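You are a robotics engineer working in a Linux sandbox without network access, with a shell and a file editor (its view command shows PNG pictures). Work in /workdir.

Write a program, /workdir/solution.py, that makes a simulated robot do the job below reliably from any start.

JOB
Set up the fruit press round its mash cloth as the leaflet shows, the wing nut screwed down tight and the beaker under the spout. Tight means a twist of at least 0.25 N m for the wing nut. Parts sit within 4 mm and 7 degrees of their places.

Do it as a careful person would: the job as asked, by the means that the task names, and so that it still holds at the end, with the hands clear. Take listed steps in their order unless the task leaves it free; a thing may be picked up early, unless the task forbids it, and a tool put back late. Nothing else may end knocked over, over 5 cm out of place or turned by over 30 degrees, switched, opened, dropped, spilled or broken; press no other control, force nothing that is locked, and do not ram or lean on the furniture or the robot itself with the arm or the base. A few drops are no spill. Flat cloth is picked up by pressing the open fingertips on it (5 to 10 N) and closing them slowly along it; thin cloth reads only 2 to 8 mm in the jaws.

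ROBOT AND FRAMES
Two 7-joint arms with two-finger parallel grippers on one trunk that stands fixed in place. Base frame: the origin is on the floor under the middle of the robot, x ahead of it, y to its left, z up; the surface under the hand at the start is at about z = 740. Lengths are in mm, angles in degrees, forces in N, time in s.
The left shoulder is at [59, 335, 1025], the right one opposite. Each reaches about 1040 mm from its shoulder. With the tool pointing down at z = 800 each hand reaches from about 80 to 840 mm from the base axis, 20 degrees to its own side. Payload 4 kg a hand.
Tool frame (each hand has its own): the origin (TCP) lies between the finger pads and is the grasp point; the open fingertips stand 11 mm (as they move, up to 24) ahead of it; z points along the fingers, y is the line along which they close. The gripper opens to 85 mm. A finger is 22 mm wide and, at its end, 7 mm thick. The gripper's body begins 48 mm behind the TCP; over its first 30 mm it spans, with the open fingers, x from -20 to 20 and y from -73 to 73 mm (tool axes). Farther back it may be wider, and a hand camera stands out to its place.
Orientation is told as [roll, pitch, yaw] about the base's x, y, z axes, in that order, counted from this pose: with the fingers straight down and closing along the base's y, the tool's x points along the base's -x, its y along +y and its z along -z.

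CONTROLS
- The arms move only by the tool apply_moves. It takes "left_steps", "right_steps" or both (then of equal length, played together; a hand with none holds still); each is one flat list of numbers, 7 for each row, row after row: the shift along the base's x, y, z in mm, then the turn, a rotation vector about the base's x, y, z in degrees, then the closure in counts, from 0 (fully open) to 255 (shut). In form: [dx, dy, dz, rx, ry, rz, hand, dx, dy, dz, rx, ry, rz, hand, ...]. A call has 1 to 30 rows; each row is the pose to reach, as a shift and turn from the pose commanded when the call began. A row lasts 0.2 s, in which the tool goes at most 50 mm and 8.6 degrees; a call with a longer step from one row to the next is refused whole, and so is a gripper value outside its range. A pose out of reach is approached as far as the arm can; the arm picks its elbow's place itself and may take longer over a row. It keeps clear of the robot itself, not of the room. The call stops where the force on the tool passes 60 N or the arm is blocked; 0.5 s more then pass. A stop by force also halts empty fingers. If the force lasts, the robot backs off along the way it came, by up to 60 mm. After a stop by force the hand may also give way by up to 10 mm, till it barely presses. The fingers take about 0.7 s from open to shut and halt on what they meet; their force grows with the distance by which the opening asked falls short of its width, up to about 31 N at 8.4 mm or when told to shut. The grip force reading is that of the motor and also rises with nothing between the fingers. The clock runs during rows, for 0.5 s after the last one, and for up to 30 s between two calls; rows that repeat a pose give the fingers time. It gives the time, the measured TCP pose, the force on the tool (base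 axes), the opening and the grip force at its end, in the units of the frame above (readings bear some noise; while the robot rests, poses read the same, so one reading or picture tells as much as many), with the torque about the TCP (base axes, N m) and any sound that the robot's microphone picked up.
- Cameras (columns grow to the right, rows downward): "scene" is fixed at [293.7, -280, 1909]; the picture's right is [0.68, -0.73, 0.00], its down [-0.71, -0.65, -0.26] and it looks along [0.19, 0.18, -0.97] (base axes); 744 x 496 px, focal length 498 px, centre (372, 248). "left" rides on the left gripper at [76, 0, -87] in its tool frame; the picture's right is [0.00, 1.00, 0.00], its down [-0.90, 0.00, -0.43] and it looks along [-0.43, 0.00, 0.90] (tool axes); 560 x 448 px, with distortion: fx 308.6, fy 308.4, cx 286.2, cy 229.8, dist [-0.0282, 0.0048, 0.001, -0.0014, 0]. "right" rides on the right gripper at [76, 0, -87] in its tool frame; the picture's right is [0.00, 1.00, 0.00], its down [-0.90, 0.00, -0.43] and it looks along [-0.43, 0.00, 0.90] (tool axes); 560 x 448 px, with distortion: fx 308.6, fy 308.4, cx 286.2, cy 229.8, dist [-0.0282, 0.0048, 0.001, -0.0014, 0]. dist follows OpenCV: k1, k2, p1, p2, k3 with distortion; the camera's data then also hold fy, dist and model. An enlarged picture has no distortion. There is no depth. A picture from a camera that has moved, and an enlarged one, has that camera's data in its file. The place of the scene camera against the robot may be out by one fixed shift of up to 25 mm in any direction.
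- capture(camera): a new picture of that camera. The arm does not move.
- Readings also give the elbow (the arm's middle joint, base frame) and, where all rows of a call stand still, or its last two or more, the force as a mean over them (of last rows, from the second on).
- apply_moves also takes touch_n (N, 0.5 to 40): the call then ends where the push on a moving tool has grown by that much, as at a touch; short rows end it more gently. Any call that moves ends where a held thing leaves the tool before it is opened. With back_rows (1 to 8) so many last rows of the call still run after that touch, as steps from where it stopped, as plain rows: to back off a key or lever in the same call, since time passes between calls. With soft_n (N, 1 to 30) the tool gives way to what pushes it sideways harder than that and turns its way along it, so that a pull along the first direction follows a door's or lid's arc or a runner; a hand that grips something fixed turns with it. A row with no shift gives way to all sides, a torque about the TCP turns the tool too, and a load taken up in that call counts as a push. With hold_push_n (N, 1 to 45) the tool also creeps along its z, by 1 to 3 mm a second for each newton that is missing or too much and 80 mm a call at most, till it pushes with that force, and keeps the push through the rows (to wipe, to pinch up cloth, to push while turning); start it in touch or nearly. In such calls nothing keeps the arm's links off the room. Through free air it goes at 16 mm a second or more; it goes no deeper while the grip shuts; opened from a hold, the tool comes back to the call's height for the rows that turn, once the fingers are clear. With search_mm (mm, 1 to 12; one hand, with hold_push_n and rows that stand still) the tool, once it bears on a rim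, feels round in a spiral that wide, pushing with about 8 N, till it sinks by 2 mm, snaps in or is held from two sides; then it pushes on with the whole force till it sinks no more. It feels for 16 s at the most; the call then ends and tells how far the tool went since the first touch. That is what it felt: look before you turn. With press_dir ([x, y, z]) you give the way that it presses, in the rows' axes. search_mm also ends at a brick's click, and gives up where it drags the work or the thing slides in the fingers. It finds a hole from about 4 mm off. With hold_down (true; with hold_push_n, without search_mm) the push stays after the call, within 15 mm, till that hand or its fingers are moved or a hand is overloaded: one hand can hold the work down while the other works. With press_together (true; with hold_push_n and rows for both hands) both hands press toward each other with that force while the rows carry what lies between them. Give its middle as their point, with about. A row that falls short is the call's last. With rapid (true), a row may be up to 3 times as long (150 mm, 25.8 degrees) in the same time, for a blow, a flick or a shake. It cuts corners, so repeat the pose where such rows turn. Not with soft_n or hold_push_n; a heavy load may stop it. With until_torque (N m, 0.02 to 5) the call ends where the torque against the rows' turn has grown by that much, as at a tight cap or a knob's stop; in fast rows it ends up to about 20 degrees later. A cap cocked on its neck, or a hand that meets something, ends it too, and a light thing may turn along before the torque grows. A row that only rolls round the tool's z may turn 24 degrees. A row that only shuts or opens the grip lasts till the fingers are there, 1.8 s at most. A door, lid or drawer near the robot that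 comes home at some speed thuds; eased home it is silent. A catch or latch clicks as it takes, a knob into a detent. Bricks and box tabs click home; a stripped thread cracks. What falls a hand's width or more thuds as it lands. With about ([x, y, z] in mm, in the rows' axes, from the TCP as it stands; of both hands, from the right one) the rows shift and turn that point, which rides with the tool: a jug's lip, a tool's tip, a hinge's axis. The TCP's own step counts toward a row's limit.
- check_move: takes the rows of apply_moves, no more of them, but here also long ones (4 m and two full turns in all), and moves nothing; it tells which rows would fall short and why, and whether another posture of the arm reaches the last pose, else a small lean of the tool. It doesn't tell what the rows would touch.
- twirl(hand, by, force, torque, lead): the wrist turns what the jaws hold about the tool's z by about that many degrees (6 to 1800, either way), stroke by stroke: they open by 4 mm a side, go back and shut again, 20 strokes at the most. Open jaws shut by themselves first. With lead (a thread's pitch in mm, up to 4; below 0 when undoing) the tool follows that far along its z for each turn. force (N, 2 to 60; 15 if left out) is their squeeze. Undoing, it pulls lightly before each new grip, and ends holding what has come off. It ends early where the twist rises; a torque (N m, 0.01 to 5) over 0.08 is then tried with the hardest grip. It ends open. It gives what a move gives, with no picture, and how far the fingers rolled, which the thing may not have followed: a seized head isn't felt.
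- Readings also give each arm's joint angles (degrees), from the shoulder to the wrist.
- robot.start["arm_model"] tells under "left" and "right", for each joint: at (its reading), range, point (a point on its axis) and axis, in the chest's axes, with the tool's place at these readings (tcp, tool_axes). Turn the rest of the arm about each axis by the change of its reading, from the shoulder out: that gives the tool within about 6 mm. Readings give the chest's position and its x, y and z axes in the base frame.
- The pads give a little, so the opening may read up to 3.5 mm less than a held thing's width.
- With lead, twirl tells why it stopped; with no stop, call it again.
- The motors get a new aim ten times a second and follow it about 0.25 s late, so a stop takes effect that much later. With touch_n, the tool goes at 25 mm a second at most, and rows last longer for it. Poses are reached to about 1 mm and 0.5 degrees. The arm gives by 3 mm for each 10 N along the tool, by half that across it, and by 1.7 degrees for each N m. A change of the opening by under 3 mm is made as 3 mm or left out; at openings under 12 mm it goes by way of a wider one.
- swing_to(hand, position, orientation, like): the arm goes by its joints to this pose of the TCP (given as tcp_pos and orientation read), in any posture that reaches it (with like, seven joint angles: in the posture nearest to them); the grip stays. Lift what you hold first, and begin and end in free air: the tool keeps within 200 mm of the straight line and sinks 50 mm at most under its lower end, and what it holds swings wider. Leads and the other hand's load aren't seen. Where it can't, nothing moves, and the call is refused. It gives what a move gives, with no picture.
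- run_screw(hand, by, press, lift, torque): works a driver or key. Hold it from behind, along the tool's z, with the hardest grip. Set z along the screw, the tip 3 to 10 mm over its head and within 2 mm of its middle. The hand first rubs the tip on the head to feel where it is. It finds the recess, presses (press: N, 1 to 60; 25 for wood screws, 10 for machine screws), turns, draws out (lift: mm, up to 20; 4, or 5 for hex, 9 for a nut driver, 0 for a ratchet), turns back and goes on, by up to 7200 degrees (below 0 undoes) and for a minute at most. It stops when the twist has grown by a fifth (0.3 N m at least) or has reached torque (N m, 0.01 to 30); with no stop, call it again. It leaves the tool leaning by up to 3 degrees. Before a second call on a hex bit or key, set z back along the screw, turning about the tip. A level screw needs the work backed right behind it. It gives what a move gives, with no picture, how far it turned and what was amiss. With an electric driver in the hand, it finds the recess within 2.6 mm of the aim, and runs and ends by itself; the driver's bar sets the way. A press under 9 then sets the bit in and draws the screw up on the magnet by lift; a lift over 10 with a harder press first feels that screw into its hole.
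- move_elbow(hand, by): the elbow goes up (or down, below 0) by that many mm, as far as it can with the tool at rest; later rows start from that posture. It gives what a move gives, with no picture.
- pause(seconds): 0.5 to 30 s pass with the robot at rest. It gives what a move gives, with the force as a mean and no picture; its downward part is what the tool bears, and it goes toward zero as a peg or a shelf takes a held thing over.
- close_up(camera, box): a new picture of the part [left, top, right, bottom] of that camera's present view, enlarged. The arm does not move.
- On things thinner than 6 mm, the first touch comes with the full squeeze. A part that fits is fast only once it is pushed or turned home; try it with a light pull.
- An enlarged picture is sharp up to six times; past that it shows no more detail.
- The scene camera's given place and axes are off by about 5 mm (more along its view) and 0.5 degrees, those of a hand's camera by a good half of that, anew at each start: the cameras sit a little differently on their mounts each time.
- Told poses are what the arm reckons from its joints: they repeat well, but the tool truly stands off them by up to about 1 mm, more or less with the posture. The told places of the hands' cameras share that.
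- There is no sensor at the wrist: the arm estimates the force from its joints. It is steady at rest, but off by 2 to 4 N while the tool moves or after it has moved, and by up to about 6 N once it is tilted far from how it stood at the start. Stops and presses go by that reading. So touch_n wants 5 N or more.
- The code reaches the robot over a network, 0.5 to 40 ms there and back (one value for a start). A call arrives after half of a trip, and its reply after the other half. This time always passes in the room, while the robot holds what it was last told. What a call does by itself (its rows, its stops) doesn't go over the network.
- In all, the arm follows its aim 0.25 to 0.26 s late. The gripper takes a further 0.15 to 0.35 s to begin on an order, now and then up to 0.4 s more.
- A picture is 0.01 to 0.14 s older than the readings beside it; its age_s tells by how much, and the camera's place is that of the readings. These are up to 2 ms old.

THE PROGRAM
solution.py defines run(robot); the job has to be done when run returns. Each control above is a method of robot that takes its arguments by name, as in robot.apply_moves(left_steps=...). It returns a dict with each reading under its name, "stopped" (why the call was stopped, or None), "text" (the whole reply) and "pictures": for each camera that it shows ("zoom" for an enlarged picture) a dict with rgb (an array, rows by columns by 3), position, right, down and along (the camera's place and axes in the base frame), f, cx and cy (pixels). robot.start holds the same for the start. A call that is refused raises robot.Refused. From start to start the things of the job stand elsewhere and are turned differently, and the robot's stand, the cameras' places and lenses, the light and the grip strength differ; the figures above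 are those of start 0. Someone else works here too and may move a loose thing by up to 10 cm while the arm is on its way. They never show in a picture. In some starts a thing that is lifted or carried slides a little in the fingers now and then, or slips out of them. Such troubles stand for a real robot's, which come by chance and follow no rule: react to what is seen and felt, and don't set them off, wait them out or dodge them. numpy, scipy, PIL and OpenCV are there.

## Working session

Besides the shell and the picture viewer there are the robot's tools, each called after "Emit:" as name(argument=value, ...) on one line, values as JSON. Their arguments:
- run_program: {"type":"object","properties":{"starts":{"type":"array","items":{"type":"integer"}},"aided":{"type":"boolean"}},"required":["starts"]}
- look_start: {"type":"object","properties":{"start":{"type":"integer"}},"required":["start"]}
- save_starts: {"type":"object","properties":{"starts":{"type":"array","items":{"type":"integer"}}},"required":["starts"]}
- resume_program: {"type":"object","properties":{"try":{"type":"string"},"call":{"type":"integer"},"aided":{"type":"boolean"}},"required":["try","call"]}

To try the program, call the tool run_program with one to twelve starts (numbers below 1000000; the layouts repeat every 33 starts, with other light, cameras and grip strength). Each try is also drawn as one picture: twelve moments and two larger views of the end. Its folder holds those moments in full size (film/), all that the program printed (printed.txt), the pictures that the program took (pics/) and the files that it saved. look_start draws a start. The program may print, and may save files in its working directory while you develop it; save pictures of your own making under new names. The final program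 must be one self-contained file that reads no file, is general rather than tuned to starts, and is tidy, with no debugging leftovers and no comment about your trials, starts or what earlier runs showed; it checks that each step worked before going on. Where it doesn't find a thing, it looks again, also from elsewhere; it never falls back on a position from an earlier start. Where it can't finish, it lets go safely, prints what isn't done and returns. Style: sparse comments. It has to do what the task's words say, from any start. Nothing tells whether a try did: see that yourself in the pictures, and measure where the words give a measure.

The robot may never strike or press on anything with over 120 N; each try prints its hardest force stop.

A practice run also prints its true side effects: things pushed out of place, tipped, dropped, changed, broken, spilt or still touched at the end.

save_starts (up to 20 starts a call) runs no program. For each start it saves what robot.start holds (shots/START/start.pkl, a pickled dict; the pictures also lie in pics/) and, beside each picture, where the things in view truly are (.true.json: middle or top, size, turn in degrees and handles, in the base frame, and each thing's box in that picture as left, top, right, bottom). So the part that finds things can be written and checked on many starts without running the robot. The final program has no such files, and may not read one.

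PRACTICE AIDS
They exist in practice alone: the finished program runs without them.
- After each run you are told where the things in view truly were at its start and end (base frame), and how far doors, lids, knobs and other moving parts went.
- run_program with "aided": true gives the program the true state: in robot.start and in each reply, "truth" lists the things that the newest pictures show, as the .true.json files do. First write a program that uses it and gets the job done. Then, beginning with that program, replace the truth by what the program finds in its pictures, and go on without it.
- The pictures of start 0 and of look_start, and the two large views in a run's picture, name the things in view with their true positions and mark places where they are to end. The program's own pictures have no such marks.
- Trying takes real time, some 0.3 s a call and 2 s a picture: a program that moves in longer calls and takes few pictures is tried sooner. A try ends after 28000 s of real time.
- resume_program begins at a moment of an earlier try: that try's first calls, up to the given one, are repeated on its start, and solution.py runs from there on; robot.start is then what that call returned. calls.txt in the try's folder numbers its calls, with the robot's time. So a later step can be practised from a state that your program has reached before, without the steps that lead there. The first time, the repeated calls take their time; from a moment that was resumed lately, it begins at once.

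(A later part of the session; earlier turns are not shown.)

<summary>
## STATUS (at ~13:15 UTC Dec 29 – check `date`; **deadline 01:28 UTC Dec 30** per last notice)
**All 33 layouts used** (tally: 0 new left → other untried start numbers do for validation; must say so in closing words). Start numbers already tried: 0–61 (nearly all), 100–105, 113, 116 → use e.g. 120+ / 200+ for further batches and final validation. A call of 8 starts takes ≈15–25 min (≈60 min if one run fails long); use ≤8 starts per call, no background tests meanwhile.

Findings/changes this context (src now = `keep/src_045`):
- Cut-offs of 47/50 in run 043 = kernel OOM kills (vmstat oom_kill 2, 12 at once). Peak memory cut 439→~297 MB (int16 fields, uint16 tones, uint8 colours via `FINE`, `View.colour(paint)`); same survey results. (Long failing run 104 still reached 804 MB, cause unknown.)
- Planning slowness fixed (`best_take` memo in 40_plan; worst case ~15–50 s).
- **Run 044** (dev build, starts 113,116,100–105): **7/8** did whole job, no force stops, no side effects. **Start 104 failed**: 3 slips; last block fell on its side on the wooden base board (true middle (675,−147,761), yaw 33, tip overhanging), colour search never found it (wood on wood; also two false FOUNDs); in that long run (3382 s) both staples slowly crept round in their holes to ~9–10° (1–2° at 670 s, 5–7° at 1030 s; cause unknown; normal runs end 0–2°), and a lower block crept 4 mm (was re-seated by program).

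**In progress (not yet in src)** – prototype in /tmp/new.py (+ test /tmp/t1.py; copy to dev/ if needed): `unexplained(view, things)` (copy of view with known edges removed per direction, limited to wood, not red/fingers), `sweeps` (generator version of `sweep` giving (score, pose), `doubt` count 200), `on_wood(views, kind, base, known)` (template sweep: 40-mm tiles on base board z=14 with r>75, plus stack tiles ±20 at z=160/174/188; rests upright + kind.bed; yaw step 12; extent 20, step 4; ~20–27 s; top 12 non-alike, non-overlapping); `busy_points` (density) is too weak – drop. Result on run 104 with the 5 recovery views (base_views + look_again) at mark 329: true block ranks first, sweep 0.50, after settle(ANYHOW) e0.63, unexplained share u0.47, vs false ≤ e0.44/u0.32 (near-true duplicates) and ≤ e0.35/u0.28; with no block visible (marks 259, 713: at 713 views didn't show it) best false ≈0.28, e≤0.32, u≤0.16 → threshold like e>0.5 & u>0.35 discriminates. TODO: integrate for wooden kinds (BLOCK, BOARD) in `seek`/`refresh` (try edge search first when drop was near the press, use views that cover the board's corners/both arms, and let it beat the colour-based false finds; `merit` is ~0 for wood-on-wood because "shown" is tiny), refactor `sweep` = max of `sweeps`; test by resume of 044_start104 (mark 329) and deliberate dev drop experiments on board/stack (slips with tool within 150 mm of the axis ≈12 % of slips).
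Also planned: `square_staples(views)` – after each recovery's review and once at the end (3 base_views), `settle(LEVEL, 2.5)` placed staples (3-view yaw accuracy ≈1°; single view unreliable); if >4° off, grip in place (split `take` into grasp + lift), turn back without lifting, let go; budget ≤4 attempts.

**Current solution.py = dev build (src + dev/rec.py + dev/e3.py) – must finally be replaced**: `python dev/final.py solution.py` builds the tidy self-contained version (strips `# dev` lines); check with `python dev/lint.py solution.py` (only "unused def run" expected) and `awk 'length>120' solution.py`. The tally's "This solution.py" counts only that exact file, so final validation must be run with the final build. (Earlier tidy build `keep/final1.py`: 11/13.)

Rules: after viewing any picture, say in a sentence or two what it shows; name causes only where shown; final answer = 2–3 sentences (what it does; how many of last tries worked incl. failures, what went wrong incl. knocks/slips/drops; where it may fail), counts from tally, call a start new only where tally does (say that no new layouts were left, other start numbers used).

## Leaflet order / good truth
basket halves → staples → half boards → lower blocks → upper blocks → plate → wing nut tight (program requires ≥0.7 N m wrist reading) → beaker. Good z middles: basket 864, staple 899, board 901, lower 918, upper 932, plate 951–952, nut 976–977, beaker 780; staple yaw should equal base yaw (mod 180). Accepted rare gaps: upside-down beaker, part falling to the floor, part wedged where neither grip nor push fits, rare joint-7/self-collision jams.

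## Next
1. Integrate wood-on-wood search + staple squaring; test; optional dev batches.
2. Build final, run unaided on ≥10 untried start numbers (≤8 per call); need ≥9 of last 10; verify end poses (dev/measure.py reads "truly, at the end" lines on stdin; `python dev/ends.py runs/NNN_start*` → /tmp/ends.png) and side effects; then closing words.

```bash
cd /workdir; ls; ls src dev keep; wc -l src/*; cat /tmp/new.py; cat /tmp/t1.py
```

```text
dev
keep
pics
runs
shots
solution.py
src
start0
dev:
b2.pkl
b3.pkl
base.py
bundle.py
calls.py
core.py
e1.py
e10.py
e11.py
e12.py
e2.py
e3.py
e4.py
e5.py
e6.py
e7.py
e8.py
e9.py
ed.py
ends.py
final.py
lib0.py
lint.py
measure.py
mk.sh
models0.py
mont.py
rec.py
rect.py
res.py
rv.py
sk.py
t_cal.py
t_cal2.py
t_creep.py
t_creep2.py
t_drops.py
t_find.py
t_hold.py
t_low.py
t_lying.py
t_mark.py
t_mem.py
t_moved.py
t_plan.py
t_push.py
t_scores.py
t_seek.py
t_slips.py
t_slow.py
t_stray.py
t_survey.py
t_where.py
truth.py

keep:
final1.py
src_026
src_031
src_033
src_037
src_042
src_044
src_045
src_final1

src:
10_geom.py
20_parts.py
25_hand.py
30_view.py
35_fit.py
40_plan.py
45_places.py
50_rig.py
60_scene.py
70_handle.py
75_nut.py
80_job.py
   180 src/10_geom.py
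   189 src/20_parts.py
   129 src/25_hand.py
   196 src/30_view.py
   388 src/35_fit.py
   402 src/40_plan.py
    52 src/45_places.py
   190 src/50_rig.py
   284 src/60_scene.py
   309 src/70_handle.py
    97 src/75_nut.py
   182 src/80_job.py
  2598 total
import copy
def unexplained(view, things):
    """A copy of the view whose edge maps keep only those edges of wood that none of these things accounts for."""
    maps = view.edge_maps(0).copy()
    for thing in things:
        shape, pose = thing.shape, thing.pose
        index = view.visible(shape, pose, screens_of(things, thing))
        halves = shape.tangents[index] * shape.lengths[index, None] / 2
        ends = view.project(apply(pose, shape.points[index, None] + halves[:, None] * [[-1], [1]]))
        ways = np.arctan2(*(ends[:, 1] - ends[:, 0]).T[::-1]) * 8 / np.pi
        for way, image in enumerate(maps):
            cv2.polylines(image, list(ends[np.abs(wrap(ways - way, 8)) < 1.6].astype(np.int32)), False, 0, 4)
    wood, red = (cv2.dilate(view.colour(paint), np.ones((5, 5), np.uint8)) for paint in ("wood", "red"))
    other = copy.copy(view)
    other.edge_cache = {0: maps * (wood * (1 - red) * view.clear_of([]) > 0.5)}
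    return other

def busy_points(views, base, known):
    """Points on the base's board and on the stack round which many unexplained edges show, the busiest first."""
    grid = np.mgrid[-120:121:10, -170:121:10].reshape(2, -1).T
    radii = np.linalg.norm(grid, axis=1)
    points = apply(base.pose, np.r_[np.insert(grid[radii > 85], 2, 26, axis=1), np.insert(grid[radii < 45], 2, LAYER + 22, axis=1)])
    total, count = 0.0, 0.7
    for view in views:
        density = cv2.GaussianBlur(view.edge_maps(0).max(0).astype(np.float32)/255, (0, 0), 14 * view.scale(points.mean(0)))
        pixels = view.project(points)
        shown = view.inside(pixels) & ~view.hidden(points, screens_of(known) + view.screens)
        total, count = total + shown * view.read(density, pixels[None])[0], count + shown
    score=total/count
    apart=[]
    for k in np.argsort(-score):
        if all(np.linalg.norm(points[k]-points[j])>65 for j in apart): apart.append(k)
    return [(points[k].round(),round(float(score[k]),3)) for k in apart[:5]]

def sweeps(views, shape, poses, axes, extent, step, screens, doubt=20):
    offsets = np.arange(-extent, extent + 0.1, step)
    shifts = np.stack(np.meshgrid(offsets, offsets), -1).reshape(-1, 2) @ axes
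    for pose in poses:
        total, count = np.zeros(len(shifts)), doubt
        for view in views:
            index = view.visible(shape, pose, screens)
            index = index[::1 + len(index) // 200]
            if len(index):
                points = apply(pose, shape.points[index])
                along = view.project(points + 0.5 * shape.tangents[index] @ pose[:3, :3].T) - view.project(points)
                ways = np.round(np.arctan2(along[:, 1], along[:, 0]) * 8 / np.pi).astype(int) % 8
                maps = view.edge_maps(int(np.clip(0.6 * step * view.scale(apply(pose, shape.middle)), 1, 8)))
                pixels = view.project(points + shifts[:, None]).clip(0, [view.width - 1, view.height - 1]).astype(int)
                total, count = total + maps[ways, pixels[..., 1], pixels[..., 0]].sum(1), count + len(index)
        yield total.max() / count / 255, shift(*shifts[total.argmax()]) @ pose

def on_wood(views, kind, base, known):
    tiles = np.mgrid[-100:101:40, -140:101:40].reshape(2, -1).T
    feet = [(*tile, 14) for tile in tiles if np.linalg.norm(tile) > 75]
    feet += [(x, y, z) for x in (-20, 20) for y in (-20, 20) for z in (160, 174, 188)]
    rests = [kind.shape.resting(T) for T in (np.eye(4), kind.bed)]
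    poses = [base.pose @ shift(*foot) @ turn(z=yaw) @ rest for foot in feet for rest in rests for yaw in range(0, kind.period, 12)]
    found = sorted(sweeps(views, kind.shape, poses, base.pose[:3,:2].T, 20, 4, screens_of(known), 200), key=lambda e:-e[0])
    out=[]
    for s,p in found:
        t=Thing(kind,p)
        if len(out)<12 and not any(alike(kind,p,q,12,20) for _,q in out) and not any(overlap(t,o) for o in known): out.append((s,p))
    return out
exec(open('/workdir/dev/base.py').read()); exec(open('/tmp/new.py').read())
R=Run('044_start104')
for m in (329,713,259):
    things,cams,arms=R.state(m); held=[a['load'] for a in arms.values()]; things=[t for k,t in enumerate(things) if k not in held and not (t.kind is BLOCK and t.toppled)]
    V=[R.view(p) for p in [p for p in R.pics() if p>m][:5]]; base=things[0]
    U=[unexplained(v,things) for v in V]; t0=time.time()
    F=on_wood(U,BLOCK,base,things); print(m,time.time()-t0)
    for s,p in F:
        t=Thing(BLOCK,p); e=settle(V,t,screens_of(things),ANYHOW,2.5); s2=next(sweeps(U,t.shape,[t.pose],np.eye(3)[:2],0,1,screens_of(things),200))[0]
        print('  %.2f'%s,t.middle.round(),round(tilt(t.pose)),'e%.2f u%.2f'%(e,s2),'gap %.1f'%gap_under(t,things))
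```

```bash
cd /workdir; cat src/60_scene*
```

```text
# ---------------------------------------------------------------- getting about and knowing where things are

STEADY = np.array([2.0, 2.0, 0.3, 0.06, 0.06, 0.5])
SEATED = np.array([2.0, 2.0, 2.0, 3.0, 3.0, 3.0])
LEVEL = np.array([2.0, 2.0, 0.2, 0.2, 0.2, 3.0])
SLOT_DROP = 4.0  # a staple is let go this far above its block, to leave room for the fingers


class Workplace:
    """The two arms and what is known of the things on the table."""

    def __init__(self, robot):
        self.rig = Rig(robot)
        self.arms = {arm.side: arm for arm in self.rig.arms}
        self.things = [Thing(UNSEEN, shift(z=TABLE))]
        self.rng = np.random.default_rng(0)
        self.focus = self.table = None

    def of_kind(self, kind):
        return [thing for thing in self.things if thing.kind is kind]

    @property
    def base(self):
        return self.of_kind(BASE)[0]

    @property
    def assembly(self):
        return [thing for thing in self.things if thing.kind is BASE or thing.place]

    @property
    def solid_things(self):
        return [thing for thing in self.things if thing.kind is not UNSEEN]

    def on_press(self, thing):
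        x, y, _ = apply(inverse(self.base.pose) @ thing.pose, thing.shape.middle)
        return abs(x) < 115 and -165 < y < 110

    def slots(self):
        return [holder.pose @ shift(x, 0, 30.3) for holder in self.of_kind(HOLDER) for x in (-32, 32)]

    def free_slots(self):
        return [slot for slot in self.slots()
                if not any(alike(STAPLE, slot, staple.pose) for staple in self.of_kind(STAPLE))]

    def table_spots(self, thing, orientation, count):
        """Spots at which a part can wait turned like this: one for each of a few free places and each heading."""
        poses = thing.shape.resting(orientation) @ np.array(likenesses(thing.kind))
        return [Spot(shift(*place, TABLE) @ turn(z=yaw) @ poses, [(0, 0, 40), (0, 0, 14)])
                for place in free_places(thing, self.things, self.table, count)
                for yaw in range(0, thing.kind.period if tilt(orientation) < 5 else 360, 30)]

    def stands(self, thing, count=5):
        """Spots at which a part can wait upright."""
        if thing.kind is not STAPLE:
            return self.table_spots(thing, np.eye(4), count)
        return [Spot(raised(slot, SLOT_DROP) @ np.array(likenesses(STAPLE)), [(0, 0, 46), (0, 0, 23)], support=holder)
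                for holder in self.of_kind(HOLDER) for slot in self.free_slots()]

    def beds(self, thing):
        """Spots at which a part can wait on its side."""
        return self.table_spots(thing, thing.kind.bed, 5)

    def park(self, arm):
        if not arm.parked:
            self.go(arm, tool_pose((400, 570 * arm.side, 1080), 140 * arm.side))
            arm.parked = True
        if arm.wound_up:
            arm.unwind()

    def travel(self, arm, pose):
        self.park(self.arms[-arm.side])
        if arm.wound_up:
            self.park(arm)
        self.go(arm, pose)

    def go(self, arm, pose):
        balls = hand_balls(arm.gap, arm.load and arm.load.shape, arm.hold)
        obstacles = [thing for thing in self.things if thing is not arm.load]
        routes = (plan_route(arm.side, arm.course, to_course(arm.side, pose), balls, obstacles, dome, self.rng)
                  for dome in [base.pose[:2, 3] for base in self.of_kind(BASE)] + [None])
        route = next((route for route in routes if route is not None), None)
        if route is None:
            raise Setback("no clear way for the arm")
        arm.parked = False
        trouble = arm.play(arm.paced(route, 32 if arm.load else 45) + [pose])
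        note(f"    go {arm.name} {arm.reading('joint angles')} {self.rig.readings['clock']}")  # dev
        if trouble == "out of reach":
            arm.ease_joints()
        if trouble:
            raise Setback(f"the arm was stopped: {trouble}")
        arm.lift_elbow()
        arm.take_bearing()

    def viewpoints(self, arm, target, distance, spin=180.0, slant=0.0):
        """Poses from which the hand can look at the target, those nearest this spin and slant first."""
        angles = np.array(list(itertools.product(range(0, 360, 15), range(45, 140, 9))))
        poses = np.array([viewpoint(target, distance, *pair) for pair in angles])
        strains = strain(arm.side, poses)
        spins = 180 - arm.side * posture(arm.side, poses)[3]
        costs = np.abs(spins - spin) / 50 + np.abs(np.abs(angles[:, 1] - 90) - slant) / 15 + strains ** 2
        order = [k for k in np.argsort(costs) if strains[k] < 0.85 and arm.side * poses[k, 1, 3] > -330][:40]
        if not order:
            return []
        balls = hand_balls(OPEN, arm.load and arm.load.shape, arm.hold)
        gaps = clearance(arm.side, poses[order], balls, [thing for thing in self.things if thing is not arm.load])
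        return poses[order][gaps >= ROOMY - 1]

    def look_at(self, arm, target, distance, spin=180.0, slant=0.0):
        """A list with a view of the target, empty if the arm cannot get one."""
        for pose in self.viewpoints(arm, np.asarray(target, float), distance, spin, slant)[:3]:
            try:
                self.travel(arm, pose)
            except Setback:
                arm.aim = arm.pose
                continue
            view = arm.look()
            if arm.load:
                view.screens.append((arm.load.shape, view.tool @ arm.hold, 2.0))
            return [view]
        return []

    def table_views(self, variant=0):
        views = []
        for arm in self.arms.values():
            for x, y, spin in ((470, 440, 180), (750, 400, 130), (790, 110, 200), (470, 130, 250)):
                spin = 180 + arm.side * wrap(spin - 180 + 110 * variant, 280)
                views += self.look_at(arm, (x, arm.side * y, TABLE), 450, spin, 12 * (variant % 3))
        for view in views:
            view.learn_cast()
        return views

    def base_views(self, arms):
        return [view for arm in arms for spin in (100, 0, -100)
                for view in self.look_at(arm, self.base.pose[:3, 3] + 110 * UP, 330, 180 + arm.side * spin, 25)]

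    def missing(self, kind):
        return kind.count - len(self.of_kind(kind))

    def colours_of(self, views, thing):
        whole = [view for view in views if not view.enlarged]
        return colour_fit(whole, thing.kind, thing.pose, screens_of(self.solid_things, thing))

    def fill_slots(self, views):
        for staple in (Thing(STAPLE, slot) for slot in self.free_slots()):
            if self.missing(STAPLE) and self.colours_of(views, staple)[0] > 0.15:
                self.things.append(staple)

    def still_there(self, views, thing):
        if self.colours_of(views, thing)[1] < 0.5:
            return True
        least = thing.kind.least_score
        if thing.kind is STAPLE:
            return self.colours_of(views, thing)[0] > 0.7 * least
        fit = settle(views, thing, screens_of(self.things, thing))
        note(f"  still there? {thing.kind.name} e{fit:.2f} c{self.colours_of(views, thing)[0]:.2f}")  # dev
        return fit > 0.68 or fit > min(1.7 * least, 0.56) and fit * self.colours_of(views, thing)[0] > 0.7 * least

    def forget_moved(self, views):
        """Forgets the loose things that these views show to be gone."""
        for thing in list(self.things):
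            if thing.kind in (STAPLE, *LOOSE) and not thing.place and not self.still_there(views, thing):
                note(f"gone: {thing.kind.name} {thing.pose[:3, 3]}")  # dev
                self.things.remove(thing)

    def seek(self, kind, views, near):
        """Looks closely at the likeliest places for a missing thing; tells whether it was found."""
        screens = screens_of(self.solid_things)
        for point in stray_points(views, kind, screens, near)[:3]:
            arm = max(self.rig.arms, key=lambda arm: arm.side * point[1] - 200 * arm.parked)
            close = []
            for spin in (80, 180, 280):
                for view in self.look_at(arm, point, 180 + 1.5 * kind.shape.radius, spin, 25):
                    close += [view, arm.look(point, 45)] if kind is STAPLE else [view]
            whole = [view for view in close if not view.enlarged]
            points = [other for other in stray_points(whole, kind, screens, point)
                      if np.linalg.norm((other - point)[:2]) < 90]
            note(f"SEEK {kind.name} at {point} in {len(close)} views: {points[:2]}")  # dev
            likely = self.free_slots() if kind is STAPLE else []
            found = next(filter(None, (find_stray(close, kind, p, self.solid_things, likely) for p in points[:3])), [])
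            sketch(close, found, "seek")  # dev
            if found:
                self.things += found
                note(f"FOUND {kind.name} {found[0].middle} {heading(found[0].pose):.0f} t{tilt(found[0].pose):.0f}")  # dev
                return True
        return False

    def refresh(self, views, near):
        """Brings the map of the loose things up to date; tells whether all of them are in it."""
        self.forget_moved(views)
        return all([all(self.seek(kind, views, near) for _ in range(self.missing(kind))) for kind in (*LOOSE, STAPLE)])

    def fit_assembly(self, views, parts, motion, spread, reach):
        """How well these parts of the press fit the views after about this motion, and the motion found."""
        frame = motion @ self.base.pose @ shift(z=CLOTH_TOP)
        copies = [Thing(thing.kind, motion @ thing.pose) for thing in parts]
        screens = screens_of([thing for thing in self.things if thing not in parts])
        change, fit = refine(views, copies, spread, screens, frame, reach)
        step = difference(frame, change @ frame)
        note(f"  assembly {step} e{fit:.2f}")  # dev
        return fit, moved(frame, step * [1, 1, 0, 0, 0, 1]) @ inverse(frame) @ motion

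    def check_assembly(self, views, but=None):
        """Lets the map follow any shift of the press over the table that these views show."""
        parts = [thing for thing in self.assembly if thing is not but]
        fit, motion = self.fit_assembly(views, parts, np.eye(4), STEADY, 2.5)
        if fit < 0.55:
            poses = [shift(x, y) @ self.base.pose @ turn(z=yaw)
                     for x, y, yaw in itertools.product((-75, 0, 75), (-75, 0, 75), range(-18, 19, 6))]
            loads = screens_of([arm.load for arm in self.rig.arms if arm.load])
            far = sweep([view for view in views if not view.enlarged], BASE.shape, poses, np.eye(3)[:2], 36, 4.0, loads)
            far_fit, far_motion = self.fit_assembly(views, parts, far @ inverse(self.base.pose), ON_TABLE, 6)
            if far_fit > max(fit + 0.1, 0.5):
                note("PRESS MOVED", difference(self.base.pose, far_motion @ self.base.pose))  # dev
                fit, motion = far_fit, far_motion
        if fit < 0.25:
            raise Setback("the press is not where it was")
        for thing in self.assembly:
            thing.pose = motion @ thing.pose

    def inspect(self, views, thing, place):
        """Fits a part that should be in this place to the views; tells whether it is there."""
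        screens, meant, options = screens_of(self.things, thing), thing.pose, []
        for thing.pose, spread, doubt in ((meant, LEVEL, 0), (meant, SEATED, 0.1 / len(views) ** 2)):
            options.append((settle(views, thing, screens, spread, 2.5) - doubt, thing.pose))
        fit, thing.pose = max(options, key=lambda option: option[0])
        distance, angle = misfit(place, inverse(self.base.pose) @ thing.pose)
        sketch(views, self.assembly + [thing], "verify")  # dev
        note(f"VERIFY {place.name} {distance:.1f} mm {angle:.1f} deg e{options[0][0]:.2f}/{options[1][0]:.2f}")  # dev
        colours, shown = self.colours_of(views, thing)
        note(f"  colours {colours:.2f} {shown:.2f}")  # dev
        absent = thing.kind in (STAPLE, PLATE, BEAKER) and shown > 0.2 and colours < 0.2
        return fit > 0.4 and not absent and distance < 3.2 and angle < 5.5

    def look_again(self, arm, near, views, everywhere):
        """Looks round the place where something went wrong and, if need be, over the whole table."""
        views += [view for spin in (110, 250) for view in self.look_at(arm, np.r_[near[:2], TABLE], 380, spin, 18)]
        complete = self.refresh(views, near) and not everywhere
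        for variant in range(2):
            complete = complete or self.refresh(self.table_views(variant + everywhere), near)

    def find_rest(self, views):
        if self.missing(LEAFLET):
            self.things += find_leaflet(views, self.solid_things)
        for kind in LOOSE:
            self.things += find(views, kind, self.missing(kind), self.solid_things)
        self.fill_slots(views)

    def find_base(self):
        """Finds the base and roughly how the cameras sit; looks anew if the views disagree on its place."""
        unseen = list(self.things)
        for variant in range(3):
            self.things = list(unseen)
            for arm in self.rig.arms:
                arm.camera.mount = np.eye(4)
            views = self.table_views(variant)
            self.things += find(views, BASE, 1, [])
            if not self.missing(BASE):
                views += self.base_views(self.rig.arms[::-1])
                calibrate(views, [self.base], 18)
                fits = [settle([view], Thing(BASE, self.base.pose), [], STEADY, 2.5) for view in views
                        if len(view.visible(BASE.shape, self.base.pose)) > 60]
                note("base fits", np.array(fits))  # dev
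                if min(fits, default=0) > 0.45:
                    break
        if self.missing(BASE):
            raise Setback("the press base is not in sight")
        return views

    def survey(self):
        """Finds everything and learns how the hand cameras sit."""
        views = self.find_base()
        self.find_rest(views)
        calibrate(views, [thing for thing in self.solid_things if thing.kind not in (LEAFLET, STAPLE)])
        for variant in range(3):
            if any(self.missing(kind) for kind in (LEAFLET, STAPLE, *LOOSE)):
                self.find_rest(self.table_views(variant) if variant else views)
        self.things = self.solid_things
        self.table = outline_of(self.things)
        for arm in self.arms.values():  # dev
            note(arm.name, difference(np.eye(4), arm.camera.mount))  # dev
        for thing in self.things:  # dev
            note(thing.kind.name, thing.pose[:3, 3].round(1), round(heading(thing.pose), 1), round(tilt(thing.pose), 2))  # dev
```

```bash
cd /workdir; cat src/35_fit*
```

```text
# ---------------------------------------------------------------- fitting shapes to pictures

ON_TABLE = np.array([8, 8, 0.1, 0.03, 0.03, 8])
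ANYHOW = np.array([8, 8, 8, 10, 10, 10])
SURENESS = 0.1  # mm: one picture never places a thing better than this, however many edges it shows


def edge_pull(view, shape, pose, index, blur):
    """How far each edge sample is from an edge of the picture, its weight, and how that changes as it moves."""
    points = apply(pose, shape.points[index])
    scale = view.scale(apply(pose, shape.middle))
    blur = max(blur * scale, 0.9)
    reach = int(2.2 * blur + 3)
    pixels, across, strength, brightness = view.profiles(shape, pose, index, reach)
    before, middle, after = strength[:, :-2], strength[:, 1:-1], strength[:, 2:]
    peaks = np.where((middle >= before) & (middle > after), ramp(middle / np.sqrt(brightness[:, 1:-1]), 0.12, 1.2), 0)
    offsets = np.arange(1 - reach, reach) + np.clip(
        0.5 * (before - after) / np.minimum(before - 2 * middle + after, -1e-6), -0.5, 0.5)
    votes = np.sqrt(peaks) * np.exp(-0.5 * (offsets / blur) ** 2)
    best = np.arange(len(index)), votes.argmax(1)
    trust = votes[best] ** 2 / (votes.sum(1) + 0.05)
    length = np.minimum(shape.lengths[index] * scale / 10, 1)
    weights = trust * length / (0.15 + 0.25 * blur ** 2 + (0.15 * scale) ** 2)
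    weights /= 1 + weights.sum() * (SURENESS * scale) ** 2
    slopes = np.stack([((view.project(points + 0.05 * e) - pixels) * across).sum(1) for e in np.eye(3)], 1) / 0.05
    return offsets[best], weights, slopes, points, votes[best]


def twist_rows(slopes, points, frame):
    return np.c_[slopes @ frame[:3, :3], np.radians(np.cross(points - frame[:3, 3], slopes)) @ frame[:3, :3]]


def nudge(frame, twist):
    """The motion that shifts and turns things along and about the axes of this frame."""
    return frame @ moved(np.eye(4), twist) @ inverse(frame)


def refine(views, things, spread, screens, frame, reach=3.0, twist=np.zeros(6)):
    """The motion, within spread along the frame's axes, that fits these things' edges best, and the fit."""
    for step, blur in enumerate(np.r_[np.geomspace(reach, 0.35, 6), 0.35]):
        motion = nudge(frame, twist)
        if step in (0, 3):
            seen = [(view, thing, view.visible(thing.shape, motion @ thing.pose, screens + screens_of(things, thing)))
                    for view in views for thing in things]
        normal, target, votes = np.diag(1 / spread ** 2), -twist / spread ** 2, []
        for view, thing, index in seen:
            if len(index) > 3:
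                offsets, weights, slopes, points, vote = edge_pull(view, thing.shape, motion @ thing.pose, index, blur)
                rows = twist_rows(slopes, points, shift(*(frame[:3, :3] @ twist[:3])) @ frame)
                normal, target = normal + rows.T @ (rows * weights[:, None]), target + rows.T @ (weights * offsets)
                votes.append(vote)
        if not votes:
            return np.eye(4), 0.0
        twist = twist + np.linalg.solve(normal, target)
    return nudge(frame, twist), np.concatenate(votes).mean()


def settle(views, thing, screens, spread=ON_TABLE, reach=3.0):
    """Fits a thing that lies still to the views; tells how well its edges fit."""
    frame = shift(*thing.middle)
    motion, fit = refine(views, [thing], spread, screens, frame, reach)
    thing.pose = motion @ thing.pose
    return fit


def sweep(views, shape, poses, axes, extent, step, screens):
    """Of these poses, shifted by up to extent along two axes, the one whose edges fit the views best."""
    offsets = np.arange(-extent, extent + 0.1, step)
    shifts = np.stack(np.meshgrid(offsets, offsets), -1).reshape(-1, 2) @ axes
    found = []
    for pose in poses:
        total, count = np.zeros(len(shifts)), 20
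        for view in views:
            index = view.visible(shape, pose, screens)
            index = index[::1 + len(index) // 200]
            if len(index):
                points = apply(pose, shape.points[index])
                along = view.project(points + 0.5 * shape.tangents[index] @ pose[:3, :3].T) - view.project(points)
                ways = np.round(np.arctan2(along[:, 1], along[:, 0]) * 8 / np.pi).astype(int) % 8
                maps = view.edge_maps(int(np.clip(0.6 * step * view.scale(apply(pose, shape.middle)), 1, 8)))
                pixels = view.project(points + shifts[:, None]).clip(0, [view.width - 1, view.height - 1]).astype(int)
                total, count = total + maps[ways, pixels[..., 1], pixels[..., 0]].sum(1), count + len(index)
        found.append((total.max() / count, shift(*shifts[total.argmax()]) @ pose))
    return max(found, key=lambda entry: entry[0])[1]


def sweep_table(views, thing, screens, extent, angle, step=2.0):
    about = shift(*thing.middle)
    poses = [nudge(about, [0, 0, 0, 0, 0, yaw]) @ thing.pose for yaw in range(-angle, angle + 1, 6)]
    thing.pose = sweep(views, thing.shape, poses, np.eye(3)[:2], extent, step, screens)


def calibrate(views, things, slack=0.0):
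    """Fits the cameras' mounts together with the poses of the things, which may show up to slack out of place."""
    cameras = list(dict.fromkeys(view.camera for view in views))
    seen = []
    for view, (k, thing) in itertools.product(views, enumerate(things)):
        screens = screens_of(things, thing)
        index = view.visible(thing.shape, thing.pose, screens)
        if len(index) > 20:
            shown = thing.pose
            if slack:
                shown = sweep([view], thing.shape, [shown], view.pose[:3, :2].T, slack, 1.5, screens)
            seen.append((view, k, index, shown[:3, 3] - thing.pose[:3, 3]))
    spread = np.r_[np.tile([3, 3, 5, 0.4, 0.4, 0.4], len(cameras)), np.tile(ON_TABLE, len(things))]
    total = np.zeros(len(spread))
    for step, blur in enumerate((2.5, 3.0, 2.5, 2.0, 1.5, 1.0, 0.7, 0.5, 0.35, 0.35)):
        normal, target = np.diag(1 / spread ** 2), -total / spread ** 2
        frames = [shift(*thing.pose[:3, 3]) for thing in things]
        for view, k, index, lead in seen:
            lead = lead * (step == 0)
            shown = shift(*lead) @ things[k].pose
            offsets, weights, slopes, points, _ = edge_pull(view, things[k].shape, shown, index, blur)
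            rows = np.c_[-twist_rows(slopes, points, view.pose), twist_rows(slopes, points, frames[k])]
            columns = (6 * np.array([[cameras.index(view.camera)], [len(cameras) + k]]) + np.arange(6)).ravel()
            normal[np.ix_(columns, columns)] += rows.T @ (rows * weights[:, None])
            target[columns] += rows.T @ (weights * (offsets + slopes @ lead))
        changes = np.linalg.solve(normal, target)
        total += changes
        for camera, change in zip(cameras, changes.reshape(-1, 6)):
            camera.mount = camera.mount @ moved(np.eye(4), change)
        for thing, frame, change in zip(things, frames, changes.reshape(-1, 6)[len(cameras):]):
            thing.pose = nudge(frame, change) @ thing.pose


def screens_of(things, but=None):
    return [(thing.shape, thing.pose, 0.3) for thing in things if thing is not but]


# ---------------------------------------------------------------- finding things by colour and outline

class Patch:
    """The part of a view round some pixels, shrunk so that outlines can be matched against it quickly."""

    def __init__(self, view, kind, free, pixel, scale, slack=0.0):
        self.view, self.kind = view, kind
        self.scale = min(1.0, 40 / (kind.shape.radius * scale))
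        self.half = int(1.45 * kind.shape.radius * scale * self.scale) + 6
        self.slack = int(slack * self.scale)
        size = 2 * (self.half + self.slack)
        warp = np.c_[np.eye(2) * self.scale, size / 2 - 0.5 + (0.5 - np.asarray(pixel)) * self.scale]

        def cut(image):
            return cv2.warpAffine(cv2.GaussianBlur(image, (0, 0), 0.4 / self.scale), warp, (size, size))

        self.pixel, self.free = np.asarray(pixel), cut(free)
        self.maps = {paint: cut(view.colour(paint) * free) for paint in kind.paints}

    def masks(self, pose):
        inks = [1 + (self.kind.paints.index(p) + 1 if p in self.kind.paints else 0) for p in self.kind.shape.paints]
        canvas = np.zeros((2 * self.half,) * 2, np.uint8)
        corner = self.view.project(apply(pose, self.kind.shape.middle)) - self.half / self.scale
        self.view.paint(self.kind.shape, pose, canvas, inks, self.scale, corner)
        near = cv2.dilate((canvas > 0).astype(np.float32), np.ones((3, 3), np.uint8))
        ring = cv2.dilate(near, np.ones((7, 7), np.uint8)) - near
        return [(canvas == k + 2).astype(np.float32) for k in range(len(self.kind.paints))], ring

    def match(self, pose):
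        """The best score that this pose reaches when shifted, and the pixel at which its middle then shows."""
        masks, ring = self.masks(pose)
        area = sum(mask.sum() for mask in masks) + 1e-6
        score = sum(cv2.matchTemplate(2 * self.maps[paint] - self.free, mask, cv2.TM_CCORR)
                    for paint, mask in zip(self.kind.paints, masks)) / area
        score -= cv2.matchTemplate(sum(self.maps.values()), ring, cv2.TM_CCORR) / (ring.sum() + 1e-6)
        _, best, _, place = cv2.minMaxLoc(score)
        return best, self.pixel + (np.array(place) - self.slack) / self.scale

    def best_upright(self, middle, yaws):
        """Score, heading and middle of the best match of an upright thing near this middle."""
        score, pixel, yaw = max(((*self.match(centred(self.kind, middle, turn(z=yaw))), yaw) for yaw in yaws),
                                key=lambda found: found[0])
        return score, yaw, self.view.at_height(pixel, middle[2])


def centred(kind, middle, orientation):
    return shift(*middle) @ orientation @ shift(*-kind.shape.middle)


def colour_fit(views, kind, pose, screens):
    """How well the colours in and round the outline fit, and in how many whole views that was seen."""
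    middle, total, count = apply(pose, kind.shape.middle), 0.0, 0.0
    marks = apply(pose, 0.8 * kind.marks + 0.2 * kind.marks.mean(0))
    for view in views:
        if (middle - view.eye) @ view.pose[:3, 2] > 40 and view.inside(view.project(middle), -60):
            in_front = [screen for screen in screens if view.hidden(marks, [screen]).mean() > 0.15]
            free = view.clear_of(in_front) * view.clear_of(screens, kind.paints)
            patch = Patch(view, kind, free, view.project(middle), view.scale(middle))
            masks, ring = patch.masks(pose)
            shown = sum((mask * patch.free).sum() for mask in masks)
            if shown > 3:
                inside = sum((mask * patch.maps[paint]).sum() for paint, mask in zip(kind.paints, masks)) / shown
                outside = (ring * sum(patch.maps.values())).sum() / max((ring * patch.free).sum(), 0.3 * ring.sum())
                share = (shown / sum(mask.sum() for mask in masks)) ** 2
                total, count = total + share * (inside - outside), count + share
    return total / max(count, 1e-6), count


def within_bounds(point):
    return 280 < point[0] < 1100 and abs(point[1]) < 800 and TABLE - 15 < point[2] < TABLE + 260


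def sightings(view, kind, screens):
    """Scores and poses of the likeliest upright place of this kind in each patch of its colour."""
    free = view.clear_of(screens)
    for pixel, length, area in view.blobs(kind.paints[0], free):
        middle = view.at_height(pixel, TABLE + kind.shape.middle[2])
        scale = view.scale(middle)
        if within_bounds(middle) and area > kind.least_area * scale ** 2:
            size = kind.shape.radius * scale
            patch = Patch(view, kind, free, pixel, scale, max(length / 2 - 0.4 * size, 0.7 * size))
            score, yaw, middle = patch.best_upright(middle, range(0, kind.period, 15))
            if score > 0.15:
                score, yaw, middle = patch.best_upright(middle, range(yaw - 9, yaw + 10, 3))
                yield score, centred(kind, middle, turn(z=yaw))


def merit(views, thing, screens, edges):
    """A score for a find, from the fit of its edges and of its colours."""
    colours, shown = colour_fit(views, thing.kind, thing.pose, screens)
    note(f"  {thing.kind.name} {thing.middle.round()} {heading(thing.pose):.0f} t{tilt(thing.pose):.0f} e{edges:.2f} c{colours:.2f} n{shown:.1f}")  # dev
    return edges * colours * min(shown / 0.5, 1)


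def find(views, kind, count, known):
    """Up to count things of this kind that stand on the table in these views, besides the known ones."""
    found = []
    while len(found) < count:
        screens, scored = screens_of(known + found), []
        seen = [sighting for view in views for sighting in sightings(view, kind, screens)]
        for _, pose in sorted(seen, key=lambda sighting: -sighting[0])[:10 * count]:
            if not any(alike(kind, pose, other.pose) for _, other in scored):
                thing = Thing(kind, pose)
                if kind is NUT:
                    sweep_table(views, thing, screens, 14, 24)
                edges = settle(views, thing, screens, reach=2 if kind is NUT else 5)
                scored.append((merit(views, thing, screens, edges), thing))
        before = len(found)
        for score, thing in sorted(scored, key=lambda entry: -entry[0]):
            if score > kind.least_score and len(found) < count and not any(overlap(thing, t) for t in known + found):
                found.append(thing)
        if len(found) == before:
            break
    return found


def crossing(eyes, rays, guess):
    """The point nearest to these lines of sight; along lines that all run one way, the guess decides."""
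    across = np.eye(3) - np.asarray(rays)[:, :, None] * np.asarray(rays)[:, None]
    pull = np.einsum("nij,nj->i", across, eyes)
    return np.linalg.solve(across.sum(0) + 1e-3 * np.eye(3), pull + 1e-3 * np.asarray(guess))


def stray_points(views, kind, screens, near):
    """Points at which the kind's colour shows though no known thing accounts for it, the likeliest first."""
    seen = []
    for view in views:
        for pixel, _, area in view.blobs(kind.paints[0], view.clear_of(screens, kind.paints)):
            low = view.at_height(pixel, TABLE + 10)
            if 0.5 * kind.least_area < area / view.scale(low) ** 2 < 8 * kind.shape.radius ** 2:
                seen.append((view.eye, view.ray(pixel), low))
    eyes, rays, lows = np.reshape(seen, (-1, 3, 3)).transpose(1, 0, 2)
    pairs = [[i, j] for i, j in itertools.combinations(range(len(seen)), 2) if (eyes[i] != eyes[j]).any()]
    points = list(filter(within_bounds, [*lows, *(crossing(eyes[k], rays[k], lows[k[0]]) for k in pairs)]))

    def support(point):
        misses = np.linalg.norm(np.cross(point - eyes, rays), axis=1) / (0.3 * kind.shape.radius + 2)
        return np.exp(-misses ** 2).sum() - np.linalg.norm((point - near)[:2]) / 300 - (point[2] - TABLE) / 250

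    apart = []
    for point in sorted(points, key=support, reverse=True):
        if all(np.linalg.norm((point - other)[:2]) > kind.shape.radius + 25 for other in apart):
            apart.append(point)
    return apart


def orientations(kind):
    for slope in np.arange(0, 181, 22.5):
        count = max(1, round(16 * np.sin(np.radians(slope))))
        for yaw, spin in itertools.product(np.arange(count) * 360 / count, np.arange(0, kind.period, 22.5)):
            yield turn(z=yaw) @ turn(x=slope) @ turn(z=spin)


def stray_poses(views, kind, point, screens):
    """Poses near this point, turned any way, whose outlines suit the colours in the views."""
    patches = [Patch(view, kind, view.clear_of(screens, kind.paints), view.project(point), view.scale(point),
                     kind.shape.radius * view.scale(point)) for view in views]

    def placed(middle, orientation):
        scores, pixels = zip(*(patch.match(centred(kind, middle, orientation)) for patch in patches))
        eyes, rays = [view.eye for view in views], [view.ray(pixel) for view, pixel in zip(views, pixels)]
        middle = crossing(eyes, rays, middle)
        miss = np.linalg.norm(np.cross(middle - eyes, rays), axis=1).mean()
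        return np.mean(scores) - miss / kind.shape.radius, middle, orientation

    starts = []
    for found in sorted((placed(point, T) for T in orientations(kind)), key=lambda found: -found[0]):
        if len(starts) < 12 and not any(alike(kind, found[2], other[2], np.inf, 35) for other in starts):
            starts.append(found)
    for found in starts:
        for angle in (12, 8, 5, 3):
            steps = angle * np.r_[np.zeros((1, 3)), np.eye(3), -np.eye(3)]
            found = max((placed(found[1], turn(*step) @ found[2]) for step in steps), key=lambda found: found[0])
        yield centred(kind, *found[1:])


def gap_under(thing, known):
    points = apply(thing.pose, thing.shape.points)
    gaps = [other.shape.distance(apply(inverse(other.pose), points)).min() for other in known]
    return min(points[:, 2].min() - TABLE, *gaps)


def squared(thing, known):
    """A copy of a thing with its steepest axis upright, let down on what is under it."""
    axis = thing.pose[:3, np.abs(thing.pose[2, :3]).argmax()]
    righting = np.degrees(np.arccos(min(abs(axis[2]), 1))) * unit(np.cross(axis * np.sign(axis[2]), UP))
    pivot = shift(*apply(thing.pose, thing.kind.marks.mean(0)))
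    copy = Thing(thing.kind, nudge(pivot, [0, 0, 0, *righting]) @ thing.pose)
    gap = gap_under(copy, known)
    copy.pose = raised(copy.pose, -gap * (abs(gap) < 6))
    return copy


def find_stray(views, kind, point, known, likely):
    """A list with the thing of this kind that lies near this point, any way up or in one of the likely poses."""
    screens, whole = screens_of(known), [view for view in views if not view.enlarged]

    def scored(thing, spread, favour):
        edges = settle(views, thing, screens, spread, 2)
        free = kind is STAPLE or not any(overlap(thing, other) for other in known)
        return favour * free * edges * merit(whole, thing, screens, edges), thing

    def at_rest(thing):
        for reach in (0.06 * kind.shape.radius + 0.5, 2):
            settle(views, thing, screens, ANYHOW, reach)
        square = squared(thing, known)
        aslant = np.linalg.norm(difference(thing.pose, square.pose)[3:]) > 4
        return [scored(*option) for option in [(square, ON_TABLE, 1.2)] + [(thing, ANYHOW, 1.0)] * int(aslant)
                if -5 < gap_under(option[0], known) < 4]

    options = [scored(Thing(kind, pose), ON_TABLE, 1.2) for pose in likely]
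    options += [option for pose in stray_poses(whole, kind, point, screens) for option in at_rest(Thing(kind, pose))]
    for _, rough in sorted(options, key=lambda option: -option[0])[:4]:
        thing = Thing(kind, rough.pose)
        sweep_table(views, thing, screens, 0.3 * kind.shape.radius, 30, 0.04 * kind.shape.radius)
        options += at_rest(thing)
    options = [(score * (1 if thing.toppled else 1.3), thing) for score, thing in options
               if score > 0.5 * kind.least_score]
    found = [thing for _, thing in sorted(options, key=lambda option: -option[0])[:1]]
    for thing in found:
        thing.pose = min((thing.pose @ same for same in likenesses(kind)), key=tilt)
    return found


def find_leaflet(views, known):
    """The leaflet, by the foot of its sheet in a plan of the table pieced together from the views."""
    grid = np.moveaxis(np.mgrid[620:1120:4, -800:800:4, TABLE:TABLE + 1][..., 0], 0, -1)
    total, count = np.zeros(grid.shape[:2]), 0.5
    for view in views:
        pixels = view.project(grid)
        free = view.read(view.clear_of(screens_of(known)), pixels) * view.inside(pixels)
        total, count = total + free * (2 * view.read(view.colour("paper"), pixels) - 1), count + free
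    plan = (total / count).astype(np.float32)
    pattern = np.zeros((61, 141), np.float32)
    pattern[24:36, 9:132] = -1
    pattern[30:36, 17:124] = 1
    found = []
    for yaw in range(-30, 31, 2):
        turned = cv2.warpAffine(pattern, cv2.getRotationMatrix2D((70, 30), yaw, 1), pattern.shape[::-1])
        scores = cv2.filter2D(plan, -1, turned, borderType=cv2.BORDER_CONSTANT)
        place = grid[np.unravel_index(scores.argmax(), scores.shape)]
        found.append((scores.max(), shift(*place) @ turn(z=yaw)))
    leaflet = Thing(LEAFLET, max(found, key=lambda entry: entry[0])[1])
    fit = settle(views, leaflet, screens_of(known), reach=7)
    note(f"  leaflet {leaflet.pose[:2, 3].round()} {heading(leaflet.pose):.0f} {max(f[0] for f in found):.0f} e{fit:.2f}")  # dev
    return [leaflet] if fit > 0.3 else []


def alike(kind, a, b, distance=10, angle=12):
    middle = shift(*kind.shape.middle)
    steps = [difference(a @ same @ middle, b @ middle) for same in likenesses(kind)]
    return any(np.linalg.norm(s[:3]) < distance and np.linalg.norm(s[3:]) < angle for s in steps)


def overlap(a, b):
    return any((y.shape.distance(apply(inverse(y.pose) @ x.pose, x.shape.points)) < -1).mean() > 0.04
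               for x, y in ((a, b), (b, a))) or a.kind is b.kind and alike(a.kind, a.pose, b.pose)
```

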